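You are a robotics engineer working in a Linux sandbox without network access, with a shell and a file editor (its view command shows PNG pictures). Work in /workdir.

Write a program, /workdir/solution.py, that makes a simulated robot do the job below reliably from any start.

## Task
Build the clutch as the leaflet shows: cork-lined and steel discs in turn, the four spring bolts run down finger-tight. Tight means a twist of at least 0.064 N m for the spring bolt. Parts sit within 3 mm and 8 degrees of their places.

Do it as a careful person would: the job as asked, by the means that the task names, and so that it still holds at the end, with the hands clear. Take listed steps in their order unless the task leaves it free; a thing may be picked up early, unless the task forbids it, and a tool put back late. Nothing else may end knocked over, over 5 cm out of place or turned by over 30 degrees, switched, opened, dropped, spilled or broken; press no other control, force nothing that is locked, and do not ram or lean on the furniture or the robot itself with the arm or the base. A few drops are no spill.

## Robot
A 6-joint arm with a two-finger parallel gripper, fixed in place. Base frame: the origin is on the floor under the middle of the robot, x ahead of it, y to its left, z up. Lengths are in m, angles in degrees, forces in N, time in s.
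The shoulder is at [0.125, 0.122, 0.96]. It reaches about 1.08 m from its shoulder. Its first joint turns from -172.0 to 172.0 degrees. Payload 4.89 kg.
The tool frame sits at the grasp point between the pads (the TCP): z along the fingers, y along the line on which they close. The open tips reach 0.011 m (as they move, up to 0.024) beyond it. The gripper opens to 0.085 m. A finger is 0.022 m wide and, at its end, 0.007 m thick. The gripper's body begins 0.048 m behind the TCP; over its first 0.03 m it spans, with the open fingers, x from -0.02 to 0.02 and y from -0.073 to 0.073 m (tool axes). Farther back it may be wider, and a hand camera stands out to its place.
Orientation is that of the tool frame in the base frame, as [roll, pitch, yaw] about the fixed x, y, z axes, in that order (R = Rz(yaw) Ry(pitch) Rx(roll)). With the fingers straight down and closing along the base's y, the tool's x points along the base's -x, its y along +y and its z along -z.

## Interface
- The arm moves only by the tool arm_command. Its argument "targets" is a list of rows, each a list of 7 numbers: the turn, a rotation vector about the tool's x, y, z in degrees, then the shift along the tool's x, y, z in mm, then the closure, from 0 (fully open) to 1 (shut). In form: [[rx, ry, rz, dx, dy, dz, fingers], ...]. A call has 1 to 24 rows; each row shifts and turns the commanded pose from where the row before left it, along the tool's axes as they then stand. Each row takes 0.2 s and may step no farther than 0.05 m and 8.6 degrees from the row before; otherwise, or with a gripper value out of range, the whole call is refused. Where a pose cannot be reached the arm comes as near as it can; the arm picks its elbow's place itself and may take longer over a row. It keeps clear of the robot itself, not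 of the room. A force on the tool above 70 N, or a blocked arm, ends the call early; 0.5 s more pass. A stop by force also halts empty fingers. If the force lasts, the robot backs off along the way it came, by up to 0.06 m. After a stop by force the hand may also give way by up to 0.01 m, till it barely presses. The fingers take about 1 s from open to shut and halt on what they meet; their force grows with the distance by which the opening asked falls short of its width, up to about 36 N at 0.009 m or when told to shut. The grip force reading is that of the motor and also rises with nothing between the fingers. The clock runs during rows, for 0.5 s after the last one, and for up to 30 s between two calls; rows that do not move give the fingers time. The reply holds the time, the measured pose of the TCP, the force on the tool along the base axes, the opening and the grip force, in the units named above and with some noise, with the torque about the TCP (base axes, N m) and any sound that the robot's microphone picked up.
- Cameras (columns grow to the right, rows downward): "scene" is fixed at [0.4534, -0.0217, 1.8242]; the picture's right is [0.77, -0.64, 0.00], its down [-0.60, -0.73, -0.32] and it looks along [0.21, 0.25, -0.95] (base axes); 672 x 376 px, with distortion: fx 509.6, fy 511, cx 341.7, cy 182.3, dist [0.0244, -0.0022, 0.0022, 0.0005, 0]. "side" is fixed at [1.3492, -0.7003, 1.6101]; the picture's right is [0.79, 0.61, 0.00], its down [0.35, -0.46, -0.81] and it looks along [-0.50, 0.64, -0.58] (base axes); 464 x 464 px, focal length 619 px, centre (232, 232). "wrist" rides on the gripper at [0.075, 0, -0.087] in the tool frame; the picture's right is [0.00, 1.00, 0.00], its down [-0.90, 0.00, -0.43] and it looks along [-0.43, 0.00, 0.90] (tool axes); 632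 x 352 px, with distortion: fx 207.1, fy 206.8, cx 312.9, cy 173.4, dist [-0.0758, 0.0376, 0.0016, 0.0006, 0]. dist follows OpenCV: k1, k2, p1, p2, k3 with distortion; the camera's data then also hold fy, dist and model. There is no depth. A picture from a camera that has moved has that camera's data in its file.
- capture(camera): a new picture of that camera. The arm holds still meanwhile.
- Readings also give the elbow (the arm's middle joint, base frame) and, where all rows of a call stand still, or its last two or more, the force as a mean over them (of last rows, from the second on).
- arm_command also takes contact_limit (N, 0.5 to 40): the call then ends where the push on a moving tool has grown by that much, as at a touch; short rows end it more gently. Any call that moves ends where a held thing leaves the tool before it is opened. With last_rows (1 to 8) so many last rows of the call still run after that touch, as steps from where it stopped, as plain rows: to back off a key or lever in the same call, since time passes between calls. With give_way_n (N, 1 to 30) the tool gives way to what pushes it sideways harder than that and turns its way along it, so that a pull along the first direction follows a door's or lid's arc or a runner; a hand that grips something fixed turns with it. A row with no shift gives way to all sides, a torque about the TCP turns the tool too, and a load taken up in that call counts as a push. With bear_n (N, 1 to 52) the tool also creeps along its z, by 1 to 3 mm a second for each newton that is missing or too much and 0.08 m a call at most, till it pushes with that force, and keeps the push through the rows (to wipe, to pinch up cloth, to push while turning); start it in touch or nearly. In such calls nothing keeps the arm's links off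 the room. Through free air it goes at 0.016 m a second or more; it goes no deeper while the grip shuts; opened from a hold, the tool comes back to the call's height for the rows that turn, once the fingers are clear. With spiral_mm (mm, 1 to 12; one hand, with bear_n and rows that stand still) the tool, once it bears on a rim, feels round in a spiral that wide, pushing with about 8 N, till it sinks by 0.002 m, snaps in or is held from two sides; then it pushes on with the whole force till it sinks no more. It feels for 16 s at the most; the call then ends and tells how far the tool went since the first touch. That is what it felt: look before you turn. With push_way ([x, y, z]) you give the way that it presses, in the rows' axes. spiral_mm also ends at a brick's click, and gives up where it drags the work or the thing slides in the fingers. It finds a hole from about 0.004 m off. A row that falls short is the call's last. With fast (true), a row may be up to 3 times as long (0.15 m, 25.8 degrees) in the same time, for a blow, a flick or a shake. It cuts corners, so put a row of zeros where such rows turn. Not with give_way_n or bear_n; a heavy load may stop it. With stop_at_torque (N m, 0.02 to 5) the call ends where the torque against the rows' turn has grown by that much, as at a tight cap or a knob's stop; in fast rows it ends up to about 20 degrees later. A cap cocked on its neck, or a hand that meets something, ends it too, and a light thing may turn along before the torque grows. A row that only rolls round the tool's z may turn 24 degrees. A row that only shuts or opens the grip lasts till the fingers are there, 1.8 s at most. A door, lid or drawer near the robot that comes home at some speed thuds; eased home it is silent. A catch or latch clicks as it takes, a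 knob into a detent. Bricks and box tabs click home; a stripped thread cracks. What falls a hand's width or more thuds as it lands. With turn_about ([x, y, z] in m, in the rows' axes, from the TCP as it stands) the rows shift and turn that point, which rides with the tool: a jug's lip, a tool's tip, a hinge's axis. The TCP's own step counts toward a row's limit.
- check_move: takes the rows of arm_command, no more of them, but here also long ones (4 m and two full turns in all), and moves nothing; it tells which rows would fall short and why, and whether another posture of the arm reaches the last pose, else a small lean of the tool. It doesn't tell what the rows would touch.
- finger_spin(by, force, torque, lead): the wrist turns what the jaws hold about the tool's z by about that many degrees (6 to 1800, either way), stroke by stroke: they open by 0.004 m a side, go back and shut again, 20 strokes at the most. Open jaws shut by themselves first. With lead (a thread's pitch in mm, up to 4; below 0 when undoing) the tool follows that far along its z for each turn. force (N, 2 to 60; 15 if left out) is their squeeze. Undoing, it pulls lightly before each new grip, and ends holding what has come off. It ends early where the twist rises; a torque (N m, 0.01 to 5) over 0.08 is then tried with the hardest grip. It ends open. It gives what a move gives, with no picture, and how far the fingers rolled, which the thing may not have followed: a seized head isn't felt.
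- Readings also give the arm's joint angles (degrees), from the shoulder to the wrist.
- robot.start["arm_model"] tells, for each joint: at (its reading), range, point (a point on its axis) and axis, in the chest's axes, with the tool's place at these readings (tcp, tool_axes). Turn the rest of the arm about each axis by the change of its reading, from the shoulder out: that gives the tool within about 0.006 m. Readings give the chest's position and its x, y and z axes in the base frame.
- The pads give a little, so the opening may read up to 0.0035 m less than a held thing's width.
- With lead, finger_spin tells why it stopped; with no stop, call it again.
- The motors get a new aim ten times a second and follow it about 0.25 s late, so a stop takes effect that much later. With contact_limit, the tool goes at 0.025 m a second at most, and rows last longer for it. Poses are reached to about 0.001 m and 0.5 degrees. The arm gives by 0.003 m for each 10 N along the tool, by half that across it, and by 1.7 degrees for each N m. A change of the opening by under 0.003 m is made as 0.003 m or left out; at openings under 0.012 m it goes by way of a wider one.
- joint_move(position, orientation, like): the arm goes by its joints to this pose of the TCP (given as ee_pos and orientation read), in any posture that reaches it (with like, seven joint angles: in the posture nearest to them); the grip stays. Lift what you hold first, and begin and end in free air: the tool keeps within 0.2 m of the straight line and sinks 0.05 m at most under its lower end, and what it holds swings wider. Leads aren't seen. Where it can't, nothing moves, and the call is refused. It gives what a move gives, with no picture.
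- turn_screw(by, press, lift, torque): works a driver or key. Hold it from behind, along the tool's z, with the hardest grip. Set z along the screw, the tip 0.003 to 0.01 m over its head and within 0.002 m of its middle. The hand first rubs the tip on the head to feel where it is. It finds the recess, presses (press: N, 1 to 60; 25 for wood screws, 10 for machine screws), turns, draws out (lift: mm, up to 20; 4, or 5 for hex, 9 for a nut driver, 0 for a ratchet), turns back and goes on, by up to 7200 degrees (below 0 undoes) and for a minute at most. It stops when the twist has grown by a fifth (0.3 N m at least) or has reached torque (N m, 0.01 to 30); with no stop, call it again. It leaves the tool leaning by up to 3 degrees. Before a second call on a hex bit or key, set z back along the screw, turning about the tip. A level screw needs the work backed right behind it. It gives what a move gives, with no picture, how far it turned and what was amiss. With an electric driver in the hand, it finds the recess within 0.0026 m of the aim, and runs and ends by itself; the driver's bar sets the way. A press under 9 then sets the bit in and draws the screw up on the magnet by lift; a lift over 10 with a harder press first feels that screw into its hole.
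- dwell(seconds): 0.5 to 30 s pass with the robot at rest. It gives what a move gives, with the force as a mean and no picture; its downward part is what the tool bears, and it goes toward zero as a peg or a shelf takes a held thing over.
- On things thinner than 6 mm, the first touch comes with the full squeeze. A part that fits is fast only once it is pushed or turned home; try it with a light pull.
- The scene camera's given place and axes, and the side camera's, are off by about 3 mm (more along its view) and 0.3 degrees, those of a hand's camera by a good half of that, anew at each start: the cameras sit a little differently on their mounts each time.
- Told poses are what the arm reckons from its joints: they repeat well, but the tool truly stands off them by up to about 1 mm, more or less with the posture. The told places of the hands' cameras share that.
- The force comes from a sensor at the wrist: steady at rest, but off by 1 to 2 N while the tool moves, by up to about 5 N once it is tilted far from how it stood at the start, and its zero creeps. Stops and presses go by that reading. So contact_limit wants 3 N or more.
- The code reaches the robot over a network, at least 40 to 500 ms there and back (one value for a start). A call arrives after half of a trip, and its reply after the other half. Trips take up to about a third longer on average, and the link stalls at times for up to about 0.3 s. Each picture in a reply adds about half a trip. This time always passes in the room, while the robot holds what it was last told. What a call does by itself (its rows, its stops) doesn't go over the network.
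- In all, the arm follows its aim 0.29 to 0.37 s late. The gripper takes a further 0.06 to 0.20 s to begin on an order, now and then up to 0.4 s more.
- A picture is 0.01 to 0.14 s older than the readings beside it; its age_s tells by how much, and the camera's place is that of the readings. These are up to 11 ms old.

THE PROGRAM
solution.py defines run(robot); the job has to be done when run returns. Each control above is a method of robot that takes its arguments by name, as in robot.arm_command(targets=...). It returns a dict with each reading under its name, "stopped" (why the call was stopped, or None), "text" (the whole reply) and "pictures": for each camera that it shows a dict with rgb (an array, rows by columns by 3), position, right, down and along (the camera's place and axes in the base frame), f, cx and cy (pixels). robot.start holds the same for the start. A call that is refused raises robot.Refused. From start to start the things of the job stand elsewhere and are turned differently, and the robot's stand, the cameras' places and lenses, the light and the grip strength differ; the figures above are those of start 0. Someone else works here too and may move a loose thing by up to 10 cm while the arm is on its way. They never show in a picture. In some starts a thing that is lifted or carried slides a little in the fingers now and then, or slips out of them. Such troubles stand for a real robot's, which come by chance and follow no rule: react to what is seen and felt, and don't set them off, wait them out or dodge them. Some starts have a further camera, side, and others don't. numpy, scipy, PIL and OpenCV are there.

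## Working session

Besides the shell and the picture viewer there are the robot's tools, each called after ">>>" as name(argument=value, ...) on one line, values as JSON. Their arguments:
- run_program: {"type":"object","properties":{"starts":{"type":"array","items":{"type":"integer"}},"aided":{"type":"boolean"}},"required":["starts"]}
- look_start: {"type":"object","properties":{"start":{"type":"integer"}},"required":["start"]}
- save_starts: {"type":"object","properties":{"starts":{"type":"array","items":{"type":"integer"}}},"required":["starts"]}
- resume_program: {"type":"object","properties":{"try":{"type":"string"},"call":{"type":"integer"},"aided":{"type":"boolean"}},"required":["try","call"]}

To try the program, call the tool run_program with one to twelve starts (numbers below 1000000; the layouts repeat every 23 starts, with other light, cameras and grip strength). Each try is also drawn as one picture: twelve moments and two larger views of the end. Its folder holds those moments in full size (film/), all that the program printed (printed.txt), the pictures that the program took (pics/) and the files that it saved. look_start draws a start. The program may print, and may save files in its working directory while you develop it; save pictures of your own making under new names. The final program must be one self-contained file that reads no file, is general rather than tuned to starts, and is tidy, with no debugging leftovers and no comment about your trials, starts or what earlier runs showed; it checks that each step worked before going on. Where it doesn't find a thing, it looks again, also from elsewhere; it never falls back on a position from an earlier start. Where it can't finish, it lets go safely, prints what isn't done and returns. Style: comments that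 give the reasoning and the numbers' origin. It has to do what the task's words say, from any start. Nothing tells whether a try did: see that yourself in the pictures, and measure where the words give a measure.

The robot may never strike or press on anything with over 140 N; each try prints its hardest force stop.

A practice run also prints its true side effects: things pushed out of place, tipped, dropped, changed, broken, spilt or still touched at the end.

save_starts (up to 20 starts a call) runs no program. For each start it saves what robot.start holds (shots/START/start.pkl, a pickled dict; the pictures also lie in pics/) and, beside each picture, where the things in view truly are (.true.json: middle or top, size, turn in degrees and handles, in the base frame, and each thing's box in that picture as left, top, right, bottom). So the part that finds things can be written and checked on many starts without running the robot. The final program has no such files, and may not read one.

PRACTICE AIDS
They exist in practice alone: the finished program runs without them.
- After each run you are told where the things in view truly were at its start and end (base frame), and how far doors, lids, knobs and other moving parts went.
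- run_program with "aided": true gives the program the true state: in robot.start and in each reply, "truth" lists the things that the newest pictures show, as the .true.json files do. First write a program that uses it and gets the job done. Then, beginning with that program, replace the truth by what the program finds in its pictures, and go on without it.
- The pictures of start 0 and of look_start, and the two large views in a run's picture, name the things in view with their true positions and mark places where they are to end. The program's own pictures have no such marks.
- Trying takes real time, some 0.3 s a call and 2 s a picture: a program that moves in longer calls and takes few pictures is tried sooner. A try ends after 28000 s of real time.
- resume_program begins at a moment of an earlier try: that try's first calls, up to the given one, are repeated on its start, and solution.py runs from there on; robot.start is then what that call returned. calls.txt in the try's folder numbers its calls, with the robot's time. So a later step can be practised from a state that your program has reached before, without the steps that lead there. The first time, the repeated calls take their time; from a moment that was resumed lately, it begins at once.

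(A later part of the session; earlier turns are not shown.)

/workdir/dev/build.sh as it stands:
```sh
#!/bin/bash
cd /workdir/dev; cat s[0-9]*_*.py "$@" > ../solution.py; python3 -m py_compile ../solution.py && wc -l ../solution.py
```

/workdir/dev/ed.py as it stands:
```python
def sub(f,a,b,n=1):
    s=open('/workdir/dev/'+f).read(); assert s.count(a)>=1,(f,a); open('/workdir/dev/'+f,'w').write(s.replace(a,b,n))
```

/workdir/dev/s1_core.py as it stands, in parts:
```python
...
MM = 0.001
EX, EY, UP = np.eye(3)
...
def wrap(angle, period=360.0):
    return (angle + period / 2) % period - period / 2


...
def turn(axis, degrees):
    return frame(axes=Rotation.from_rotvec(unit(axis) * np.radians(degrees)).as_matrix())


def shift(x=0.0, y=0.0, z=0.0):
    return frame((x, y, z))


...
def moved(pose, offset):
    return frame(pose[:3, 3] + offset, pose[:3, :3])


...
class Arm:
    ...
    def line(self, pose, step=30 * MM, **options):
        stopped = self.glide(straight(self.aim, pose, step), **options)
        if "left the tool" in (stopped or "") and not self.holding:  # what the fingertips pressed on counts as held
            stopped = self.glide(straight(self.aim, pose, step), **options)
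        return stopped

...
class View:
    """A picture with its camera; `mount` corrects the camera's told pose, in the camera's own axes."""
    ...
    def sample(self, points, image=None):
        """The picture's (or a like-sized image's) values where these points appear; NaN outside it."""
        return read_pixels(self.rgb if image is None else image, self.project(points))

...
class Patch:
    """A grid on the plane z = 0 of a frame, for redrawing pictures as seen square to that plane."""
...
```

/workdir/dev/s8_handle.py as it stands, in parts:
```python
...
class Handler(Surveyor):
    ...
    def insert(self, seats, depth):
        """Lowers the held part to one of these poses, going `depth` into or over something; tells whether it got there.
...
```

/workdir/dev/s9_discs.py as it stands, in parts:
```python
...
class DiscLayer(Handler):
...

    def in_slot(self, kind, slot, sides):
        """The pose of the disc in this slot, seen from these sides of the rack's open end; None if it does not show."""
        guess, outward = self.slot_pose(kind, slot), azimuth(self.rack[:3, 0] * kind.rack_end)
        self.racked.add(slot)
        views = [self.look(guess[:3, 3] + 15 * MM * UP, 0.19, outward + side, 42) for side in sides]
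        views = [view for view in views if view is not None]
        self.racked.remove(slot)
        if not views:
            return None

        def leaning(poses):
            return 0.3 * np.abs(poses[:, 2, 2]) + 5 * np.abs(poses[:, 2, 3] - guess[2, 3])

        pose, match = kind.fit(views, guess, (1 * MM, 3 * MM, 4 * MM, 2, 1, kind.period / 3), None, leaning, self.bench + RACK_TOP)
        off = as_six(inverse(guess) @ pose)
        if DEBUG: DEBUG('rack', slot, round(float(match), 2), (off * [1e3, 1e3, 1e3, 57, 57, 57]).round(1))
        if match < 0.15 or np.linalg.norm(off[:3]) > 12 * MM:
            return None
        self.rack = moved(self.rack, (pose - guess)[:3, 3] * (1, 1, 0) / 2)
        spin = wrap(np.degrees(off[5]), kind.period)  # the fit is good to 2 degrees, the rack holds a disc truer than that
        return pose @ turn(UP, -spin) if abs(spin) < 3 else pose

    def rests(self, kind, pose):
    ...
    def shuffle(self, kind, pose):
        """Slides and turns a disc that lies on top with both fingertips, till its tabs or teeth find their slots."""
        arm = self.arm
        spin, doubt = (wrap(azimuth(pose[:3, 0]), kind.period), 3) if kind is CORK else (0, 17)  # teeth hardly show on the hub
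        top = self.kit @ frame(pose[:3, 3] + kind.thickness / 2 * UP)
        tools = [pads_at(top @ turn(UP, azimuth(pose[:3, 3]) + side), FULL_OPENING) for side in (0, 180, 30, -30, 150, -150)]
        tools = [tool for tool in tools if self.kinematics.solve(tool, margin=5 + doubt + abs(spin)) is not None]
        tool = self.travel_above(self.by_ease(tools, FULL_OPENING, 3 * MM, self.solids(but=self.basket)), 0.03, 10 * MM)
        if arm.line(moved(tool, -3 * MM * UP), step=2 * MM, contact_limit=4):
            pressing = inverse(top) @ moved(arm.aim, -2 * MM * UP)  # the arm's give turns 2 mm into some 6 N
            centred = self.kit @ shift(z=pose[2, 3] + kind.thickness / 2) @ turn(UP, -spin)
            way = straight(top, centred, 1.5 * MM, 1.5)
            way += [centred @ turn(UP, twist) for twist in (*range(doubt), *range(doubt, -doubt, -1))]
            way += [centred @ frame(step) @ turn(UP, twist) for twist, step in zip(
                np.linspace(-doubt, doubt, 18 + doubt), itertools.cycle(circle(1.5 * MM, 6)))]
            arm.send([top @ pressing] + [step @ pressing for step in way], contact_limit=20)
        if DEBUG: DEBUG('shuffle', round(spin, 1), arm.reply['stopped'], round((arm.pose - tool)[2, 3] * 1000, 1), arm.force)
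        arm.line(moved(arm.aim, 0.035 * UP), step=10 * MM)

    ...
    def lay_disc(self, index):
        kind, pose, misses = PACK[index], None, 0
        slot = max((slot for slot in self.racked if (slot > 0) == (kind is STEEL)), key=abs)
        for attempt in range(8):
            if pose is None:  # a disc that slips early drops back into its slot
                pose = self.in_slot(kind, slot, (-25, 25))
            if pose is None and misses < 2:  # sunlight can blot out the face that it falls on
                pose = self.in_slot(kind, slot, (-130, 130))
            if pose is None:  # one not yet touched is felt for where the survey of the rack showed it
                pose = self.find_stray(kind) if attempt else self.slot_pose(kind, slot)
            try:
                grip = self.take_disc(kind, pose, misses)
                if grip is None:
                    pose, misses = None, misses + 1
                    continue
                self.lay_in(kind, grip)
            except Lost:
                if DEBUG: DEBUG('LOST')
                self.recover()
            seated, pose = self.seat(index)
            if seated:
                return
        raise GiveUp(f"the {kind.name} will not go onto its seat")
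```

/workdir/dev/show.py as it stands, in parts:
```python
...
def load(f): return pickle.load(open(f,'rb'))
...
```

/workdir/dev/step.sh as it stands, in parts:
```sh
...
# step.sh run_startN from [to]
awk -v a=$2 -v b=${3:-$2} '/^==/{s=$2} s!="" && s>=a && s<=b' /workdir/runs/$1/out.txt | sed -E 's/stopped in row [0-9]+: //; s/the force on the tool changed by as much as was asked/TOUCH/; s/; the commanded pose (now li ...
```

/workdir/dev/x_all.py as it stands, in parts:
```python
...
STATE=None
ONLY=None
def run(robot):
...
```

```bash
cd /workdir; for f in 043_start42 057_start88; do grep -A7 -E "^rack [12] .* (14\.[78]|-15\.[23]|44\.[78]|-45\.[23])\]" runs/$f/out.txt | grep -v "ring\|wedge" | cut -c1-90; done; python3 - <<'E'
import pickle,glob
for d in ('043_start42','057_start88','065_start116'):
    for f in sorted(glob.glob(f'/workdir/runs/{d}/c*_find.pkl')):
        t=[(x['yaw'],x['tilt']) for x in pickle.load(open(f,'rb'))['truth'] if 'steel' in x['name']]
        if len(t)==4: print(d,t); break
E
```

```text
rack 2 0.29 [ -1.2  -0.1   0.6   0.3   1.9 -15.3]
take True -0.97 0.002 [-0.2 -0.   0.5]
LOST
see False
--
rack 1 0.31 [-1.2  0.2  0.4  0.7  1.5 14.8]
take True -0.96 0.002 [ 0.3  0.2 -0.5]
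dip 120 10.0
see False [-1.   0.7 59.5] 2 -38
rack 1 0.36 [-0.8  0.4  0.1  0.7  1.7 14.7]
take True -0.96 0.002 [-0.5 -0.3 -0.5]
dip 120 1.7
see False [-0.5  0.5 59.2] 2 -54
043_start42 [(135.0, 90), (135.0, 90), (135.0, 90), (-45.0, 90)]
057_start88 [(135.0, 90), (135.0, 90), (135.0, 90), (-45.0, 90)]
065_start116 [(135.0, 90), (135.0, 90), (135.0, 90), (-45.0, 90)]
```

```bash
cd /workdir
for p in "116 3" "128 18" "134 19" "126 16"; do set -- $p; T=$(awk -v n=$2 '$1==n{print $2}' runs/065_start$1/states.txt); echo $p $T $(grep -E "^[0-9]+ $T s" runs/065_start$1/calls.txt | tail -1); done; cd dev; sed -i 's/^ONLY=None/ONLY=1/' x_all.py; ./build.sh x_base.py x_all.py
```

```text
116 3 333.3 135 333.3 s arm_command
128 18 1488.0 605 1488.0 s arm_command
134 19 1987.7 695 1987.7 s arm_command
126 16 1179.0 508 1179.0 s arm_command
2290 ../solution.py
```

>>> resume_program(try="065_start116", call=135, aided=true)

```text
start 116: the program ran to its end; ended at 505 s after 65 calls; force stops 0; side effects: none; picture: runs/073_start116/film.png
truly, at the start (base frame, m): cork-lined disc middle [0.428, 0.499, 0.819], turned 45.0 degrees; steel disc middle [0.534, 0.392, 0.818], turned 135.0 degrees; cork-lined disc middle [0.449, 0.477, 0.819], turned 45.0 degrees; steel disc middle [0.555, 0.371, 0.818], turned 135.0 degrees; cork-lined disc middle [0.47, 0.456, 0.819], turned 45.0 degrees; steel disc middle [0.576, 0.35, 0.818], turned 135.0 degrees; cork-lined disc middle [0.491, 0.435, 0.819], turned 45.0 degrees; steel disc middle [0.597, 0.329, 0.818], turned -45.0 degrees; cork-lined disc middle [0.513, 0.414, 0.819], turned 45.0 degrees; push piece middle [0.928, -0.133, 0.765], turned -14.0 degrees; release bearing middle [0.878, 0.191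, 0.754], turned 70.0 degrees; pressure plate middle [0.928, 0.101, 0.76], turned -37.0 degrees; clutch spring middle [0.629, 0.11, 0.763], turned 142.0 degrees; clutch spring middle [1.067, 0.113, 0.763], turned -43.0 degrees; clutch spring middle [0.701, 0.1, 0.763], turned -44.0 degrees; clutch spring middle [0.748, -0.019, 0.763], turned 109.0 degrees
truly, at the end (base frame, m):
```

>>> resume_program(try="065_start128", call=605, aided=true)

```text
start 128: the program ran to its end; ended at 1803 s after 84 calls; force stops 0; side effects: none; picture: runs/074_start128/film.png
truly, at the start (base frame, m): cork-lined disc middle [0.357, 0.569, 0.819], turned 45.0 degrees; steel disc middle [0.463, 0.463, 0.818], turned 135.0 degrees; cork-lined disc middle [0.378, 0.548, 0.819], turned 45.0 degrees; steel disc middle [0.484, 0.442, 0.818], turned 135.0 degrees; cork-lined disc middle [0.4, 0.527, 0.819], turned 45.0 degrees; steel disc middle [0.506, 0.421, 0.818], turned 135.0 degrees; cork-lined disc middle [0.421, 0.506, 0.819], turned 45.0 degrees; steel disc middle [0.527, 0.4, 0.818], turned -45.0 degrees; cork-lined disc middle [0.442, 0.484, 0.819], turned 45.0 degrees; push piece middle [0.928, -0.003, 0.765], turned 116.0 degrees; release bearing middle [0.51, 0.261, 0.754], turned 15.0 degrees; pressure plate middle [0.81, 0.226, 0.76], turned -101.0 degrees; clutch spring middle [0.571, 0.119, 0.763], turned 128.0 degrees; clutch spring middle [0.532, 0.342, 0.763], turned -160.0 degrees; clutch spring middle [0.553, 0.224, 0.763], turned -50.0 degrees; clutch spring middle [0.762, 0.03, 0.763], turned -124.0 degrees
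truly, at the end (base frame, m):
```

```bash
cd /workdir; for d in $(ls -d runs/07[3-9]_*); do echo $d; grep -v "ring\|wedge" $d/out.txt | sed 's/the twist at the wrist rose to the torque asked for/TIGHT/' | cut -c1-120 | head -32; done
```

```text
runs/073_start116
== 3 disc 4 of the pack (steel disc) 0 333 1
rack 3 0.29 [-0.9  0.2 -1.1  0.8  1.5 16.1]
take True -0.97 0.002 [-0.1  0.1 -0.8]
dip 150 0.7
see False [-0.7  0.2 59.9] 1 -32
shuffle 0 None -0.9 [-0.6 -0.1  2.2]
see False [-0.6  0.5 60. ] 1 -36
shuffle 0 None -1.2 [-0.9 -0.1  3.6]
see False [-0.5  0.5 59.7] 1 -59
shuffle 0 None -0.9 [-0.3  0.1  3. ]
see False [-0.6  0.6 59.8] 1 -37
shuffle 0 None -1.1 [ 0.  -0.2  2.3]
see False [-0.5  0.5 60.2] 1 -37
shuffle 0 None -3.1 [-0.3  0.   0.1]
see True [-1.   0.3 43.5] 0 -180
DONE 504 11
runs/074_start128
hole [0.95 0.8 ]
 spiral [-1.   0.6 -0.1] [1.9 1.5 1.3]
 spin 30.0 [-0.  -0.4  2. ] 0.0188 None
 spin 120.0 [0.2 0.4 0.3] 0.0188 None
 spin 990.0 [ 0.6  0.6 -1.2] 0.0188 None
 spin 900.0 [-0.9 -0.4  0.5] 0.0188 None
 spin 102.0 [0.2 0.  0.1] 0.0188 TIGHT
 spin 0.0 [0.1 0.1 0. ] 0.0188 TIGHT
 head -0.6
DONE 1802 6
```

```bash
cd /workdir; cat > dev/t_top.py <<'E'
import sys,glob,pickle,numpy as np,cv2
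sys.path.insert(0,'/workdir'); import solution as S
tiles=[]
for f in sorted(glob.glob(f'/workdir/runs/{sys.argv[1]}/c*.pkl')):
    p=pickle.load(open(f,'rb'))
    if 'see_basket' in p['who'] and p['along'][2]<-0.97:
        V=S.View(p,p['mount']); P=S.Patch(p['kit']@S.shift(z=.060),.068,.068,.00034)
        tiles.append(np.clip(np.nan_to_num(V.sample(P.points))*(255 if np.nanmax(V.rgb)<2 else 1),0,255).astype(np.uint8)[::-1,:,::-1])
tiles=tiles[:6]
while len(tiles)<6: tiles.append(tiles[0]*0)
cv2.imwrite('/workdir/v/a.png',np.vstack([np.hstack(tiles[:3]),np.hstack(tiles[3:])]))
E
python3 dev/t_top.py 073_start116
```

```text
(no output)
```

View /workdir/v/a.png

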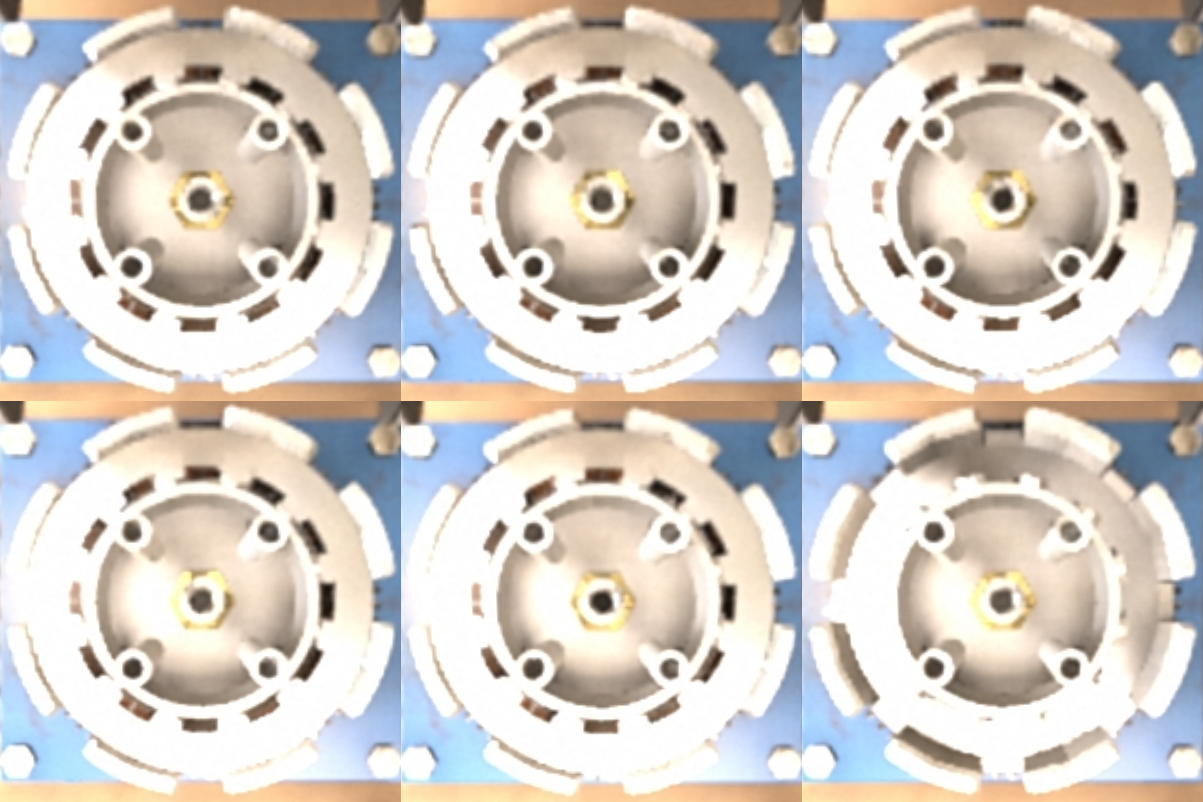

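```bash
cd /workdir/dev; python3 - <<'E'
from ed import sub
sub('s9_discs.py',"moved(arm.aim, -2 * MM * UP)  # the arm's give turns 2 mm into some 6 N","moved(arm.aim, -3.5 * MM * UP)  # the arm's give turns that into some 7 N")
E
./build.sh x_base.py x_all.py
```

```text
2290 ../solution.py
```

>>> resume_program(try="065_start116", call=135, aided=true)

```text
start 116: the program ran to its end; ended at 735 s after 181 calls; force stops 0; side effects: none; picture: runs/075_start116/film.png
truly, at the start (base frame, m): cork-lined disc middle [0.428, 0.499, 0.819], turned 45.0 degrees; steel disc middle [0.534, 0.392, 0.818], turned 135.0 degrees; cork-lined disc middle [0.449, 0.477, 0.819], turned 45.0 degrees; steel disc middle [0.555, 0.371, 0.818], turned 135.0 degrees; cork-lined disc middle [0.47, 0.456, 0.819], turned 45.0 degrees; steel disc middle [0.576, 0.35, 0.818], turned 135.0 degrees; cork-lined disc middle [0.491, 0.435, 0.819], turned 45.0 degrees; steel disc middle [0.597, 0.329, 0.818], turned -45.0 degrees; cork-lined disc middle [0.513, 0.414, 0.819], turned 45.0 degrees; push piece middle [0.928, -0.133, 0.765], turned -14.0 degrees; release bearing middle [0.878, 0.191, 0.754], turned 70.0 degrees; pressure plate middle [0.928, 0.101, 0.76], turned -37.0 degrees; clutch spring middle [0.629, 0.11, 0.763], turned 142.0 degrees; clutch spring middle [1.067, 0.113, 0.763], turned -43.0 degrees; clutch spring middle [0.701, 0.1, 0.763], turned -44.0 degrees; clutch spring middle [0.748, -0.019, 0.763], turned 109.0 degrees
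truly, at the end (base frame, m): steel disc middle [0.534, 0.392, 0.818], turned 135.0 degrees; cork-lined disc middle [0.718, 0.236, 0.791], turned 90.0 degrees; steel disc middle [0.555, 0.371, 0.818], turned 135.0 degrees; cork-lined disc middle [0.47, 0.456, 0.819], turned 45.0 degrees; steel disc middle [0.718, 0.237, 0.809], turned 119.0 degrees; cork-lined disc middle [0.491, 0.435, 0.819], turned 45.0 degrees; cork-lined disc middle [0.513, 0.414, 0.819], turned 45.0 degrees; push piece middle [0.928, -0.133, 0.765], turned -14.0 degrees; release bearing middle [0.878, 0.191, 0.754], turned 70.0 degrees; pressure plate middle [0.928, 0.101, 0.76], turned -37.0 degrees; clutch spring middle [0.629, 0.11, 0.763], turned 142.0 degrees; clutch spring middle [1.067, 0.113, 0.763], turned -43.0 degrees; clutch spring middle [0.701, 0.1, 0.763], turned -44.0 degrees; clutch spring middle [0.748, -0.019, 0.763], turned 109.0 degrees; spring bolt middle [0.808, 0.155, 0.76], turned -89.0 degrees; spring bolt middle [0.855, -0.074, 0.76], turned 18.0 degrees
```

```bash
cd /workdir; d=$(ls -d runs/*_start116 | tail -1); grep -v "ring\|wedge" $d/out.txt | cut -c1-120 | head -32; grep -A6 "contact_limit': 20" $d/calls.log | sed -E 's/joint angles.*//' | cut -c1-230 | head -8;  cat runs/0[456]*_start*/out.txt | grep -v "ring\|wedge\|  T" | grep -A1 "^shuffle" | grep -c "see True"; cat runs/0[456]*_start*/out.txt | grep -c "^shuffle"
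```

```text
== 3 disc 4 of the pack (steel disc) 0 333 0
rack 3 0.29 [ -0.7   0.1  -1.2   0.4   1.9 -13.4]
take True -0.97 0.002 [ 0.1 -0.  -0.7]
dip 150 1.2
see False [ 0.8  0.8 60.7] 1 -82
shuffle 0 None -1.2 [-0.3 -0.3  0.3]
see False [ 0.1  0.4 60.3] 1 -43
shuffle 0 None -1.3 [ 0.1 -0.4  2.9]
see False [ 0.3  0.5 60.4] 1 -42
shuffle 0 None -1.5 [-0.4  0.1  2.2]
see False [ 0.   0.5 60.1] 1 -33
shuffle 0 None -1.2 [-0.8 -0.3  2.6]
see False [ 0.6  1.4 61.4] 3 -51
shuffle 0 None -2.7 [ 0.  -0.2  0.3]
see False [ 0.8  1.1 60.8] 2 -68
shuffle 0 None -1.7 [-0.1  0.2  0. ]
see False [ 0.6  1.2 60.7] 2 -68
shuffle 0 None -1.6 [-0.5 -0.1  1.2]
see False [ 0.5  0.8 60.1] 2 -78
shuffle 0 None -1.2 [-0.6 -0.3  2.5]
see False [ 0.6  0.7 60.5] 1 -75
shuffle 0 None -1.6 [-1.2 -0.2  2.5]
take False -0.68 0.0 [-0.2  0.7 -1.5]
rack 3 0.06 [-0.6 11.5 -3.6  2.1  0.3 14.7]
rack 3 0.04 [-0.1  4.3  2.6  1.   0.1 13.5]
stray [0.14 0.07 0.05 0.19]
 close 0.04 [-358.2  -17.5   62.9] 37
stray [0.09]
stray [ 0.01  0.15  0.05  0.02  0.03 -0.1 ]
END GiveUp('a steel disc has gone astray and is not to be found') 
30
74
```

```bash
cd /workdir/dev; python3 - <<'E'
from ed import sub
sub('s9_discs.py',"moved(arm.aim, -3.5 * MM * UP)  # the arm's give turns that into some 7 N","moved(arm.aim, -2 * MM * UP)  # the arm's give turns 2 mm into some 5 N")
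sub('s9_discs.py',"if arm.line(moved(tool, -3 * MM * UP), step=2 * MM, contact_limit=4):","if arm.line(moved(tool, -7 * MM * UP), step=2 * MM, contact_limit=4):")
E
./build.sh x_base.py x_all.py
```

```text
2290 ../solution.py
```

>>> resume_program(try="065_start116", call=135, aided=true)

```text
start 116: the program ran to its end; ended at 425 s after 32 calls; force stops 0; side effects: none; picture: runs/076_start116/film.png
truly, at the start (base frame, m): cork-lined disc middle [0.428, 0.499, 0.819], turned 45.0 degrees; steel disc middle [0.534, 0.392, 0.818], turned 135.0 degrees; cork-lined disc middle [0.449, 0.477, 0.819], turned 45.0 degrees; steel disc middle [0.555, 0.371, 0.818], turned 135.0 degrees; cork-lined disc middle [0.47, 0.456, 0.819], turned 45.0 degrees; steel disc middle [0.576, 0.35, 0.818], turned 135.0 degrees; cork-lined disc middle [0.491, 0.435, 0.819], turned 45.0 degrees; steel disc middle [0.597, 0.329, 0.818], turned -45.0 degrees; cork-lined disc middle [0.513, 0.414, 0.819], turned 45.0 degrees; push piece middle [0.928, -0.133, 0.765], turned -14.0 degrees; release bearing middle [0.878, 0.191, 0.754], turned 70.0 degrees; pressure plate middle [0.928, 0.101, 0.76], turned -37.0 degrees; clutch spring middle [0.629, 0.11, 0.763], turned 142.0 degrees; clutch spring middle [1.067, 0.113, 0.763], turned -43.0 degrees; clutch spring middle [0.701, 0.1, 0.763], turned -44.0 degrees; clutch spring middle [0.748, -0.019, 0.763], turned 109.0 degrees
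truly, at the end (base frame, m):
```

```bash
cd /workdir; d=$(ls -d runs/*_start116 | tail -1); grep -v "ring\|wedge" $d/out.txt | cut -c1-120 | head -32; grep -B1 "contact_limit': 20" $d/calls.log | sed -E 's/joint angles.*//' | cut -c1-230 | head -8
```

```text
== 3 disc 4 of the pack (steel disc) 0 333 0
rack 3 0.29 [-0.5 -0.2 -1.4  0.9  1.6 17. ]
take True -0.97 0.002 [ 0.1 -0.  -0.1]
dip 150 0.7
see False [-0.5  0.5 60.2] 2 -39
shuffle 0 None -3.4 [-0.3  0.2  0.1]
see True [-0.4 -0.3 43.5] 0 -180
   T [-0.2  0.5 42.5] 0 182
DONE 424 5
392.0 s3 arm_command {'contact_limit': 4} rows 19 | time: 392.0; ee_pos: [0.7182, 0.2372, 0.8213]; orientation: [-180.0, 0.3, -61.8]; contact_force: [-0.1, 0.1, 1.2]; wrist_torque: [0.02, -0.07, 0.01]; grip_width: 0.0852; grip_for
397.8 s3 arm_command {'contact_limit': 20} rows 24 | time: 397.8; ee_pos: [0.7178, 0.2365, 0.8193]; orientation: [179.8, 0.2, -48.5]; contact_force: [-0.1, -0.1, -0.2]; wrist_torque: [0.02, -0.02, 0.0]; grip_width: 0.0848; grip_fo
403.5 s3 arm_command {'contact_limit': 20} rows 24 | time: 403.5; ee_pos: [0.718, 0.2365, 0.8195]; orientation: [179.9, 0.2, -72.6]; contact_force: [-0.8, -0.1, 0.1]; wrist_torque: [0.0, -0.12, 0.0]; grip_width: 0.0848; grip_force
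409.3 s3 arm_command {'contact_limit': 20} rows 24 | time: 409.3; ee_pos: [0.7188, 0.236, 0.8195]; orientation: [179.9, 0.2, -60.8]; contact_force: [-0.3, 0.0, 0.1]; wrist_torque: [-0.02, -0.05, -0.01]; grip_width: 0.0848; grip_fo
413.5 s3 arm_command {'contact_limit': 20} rows 16 | time: 413.5; ee_pos: [0.7165, 0.2369, 0.8193]; orientation: [179.9, 0.2, -44.8]; contact_force: [-0.3, 0.2, 0.1]; wrist_torque: [-0.03, -0.05, 0.01]; grip_width: 0.0848; grip_fo
```

```bash
cd /workdir/dev; python3 - <<'E'
from ed import sub
sub('s9_discs.py','''    def in_slot(self, kind, slot, sides):
''','''    def in_slot(self, kind, slot, sides, touched):
''')
sub('s9_discs.py','''        spin = wrap(np.degrees(off[5]), kind.period)  # the fit is good to 2 degrees, the rack holds a disc truer than that
        return pose @ turn(UP, -spin) if abs(spin) < 3 else pose
''','''        spin = wrap(np.degrees(off[5]), kind.period)  # the fit is good to 2 degrees, but can mistake teeth for notches
        return pose if touched and abs(spin) > 3 else pose @ turn(UP, -spin)  # discs are racked with a tab or tooth at a set angle
''')
sub('s9_discs.py',"self.in_slot(kind, slot, (-25, 25))","self.in_slot(kind, slot, (-25, 25), attempt > 0)")
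sub('s9_discs.py',"self.in_slot(kind, slot, (-130, 130))","self.in_slot(kind, slot, (-130, 130), attempt > 0)")
E
sed -i 's/^ONLY=1/ONLY=None/' x_all.py; ./build.sh x_base.py x_all.py
```

```text
2290 ../solution.py
```

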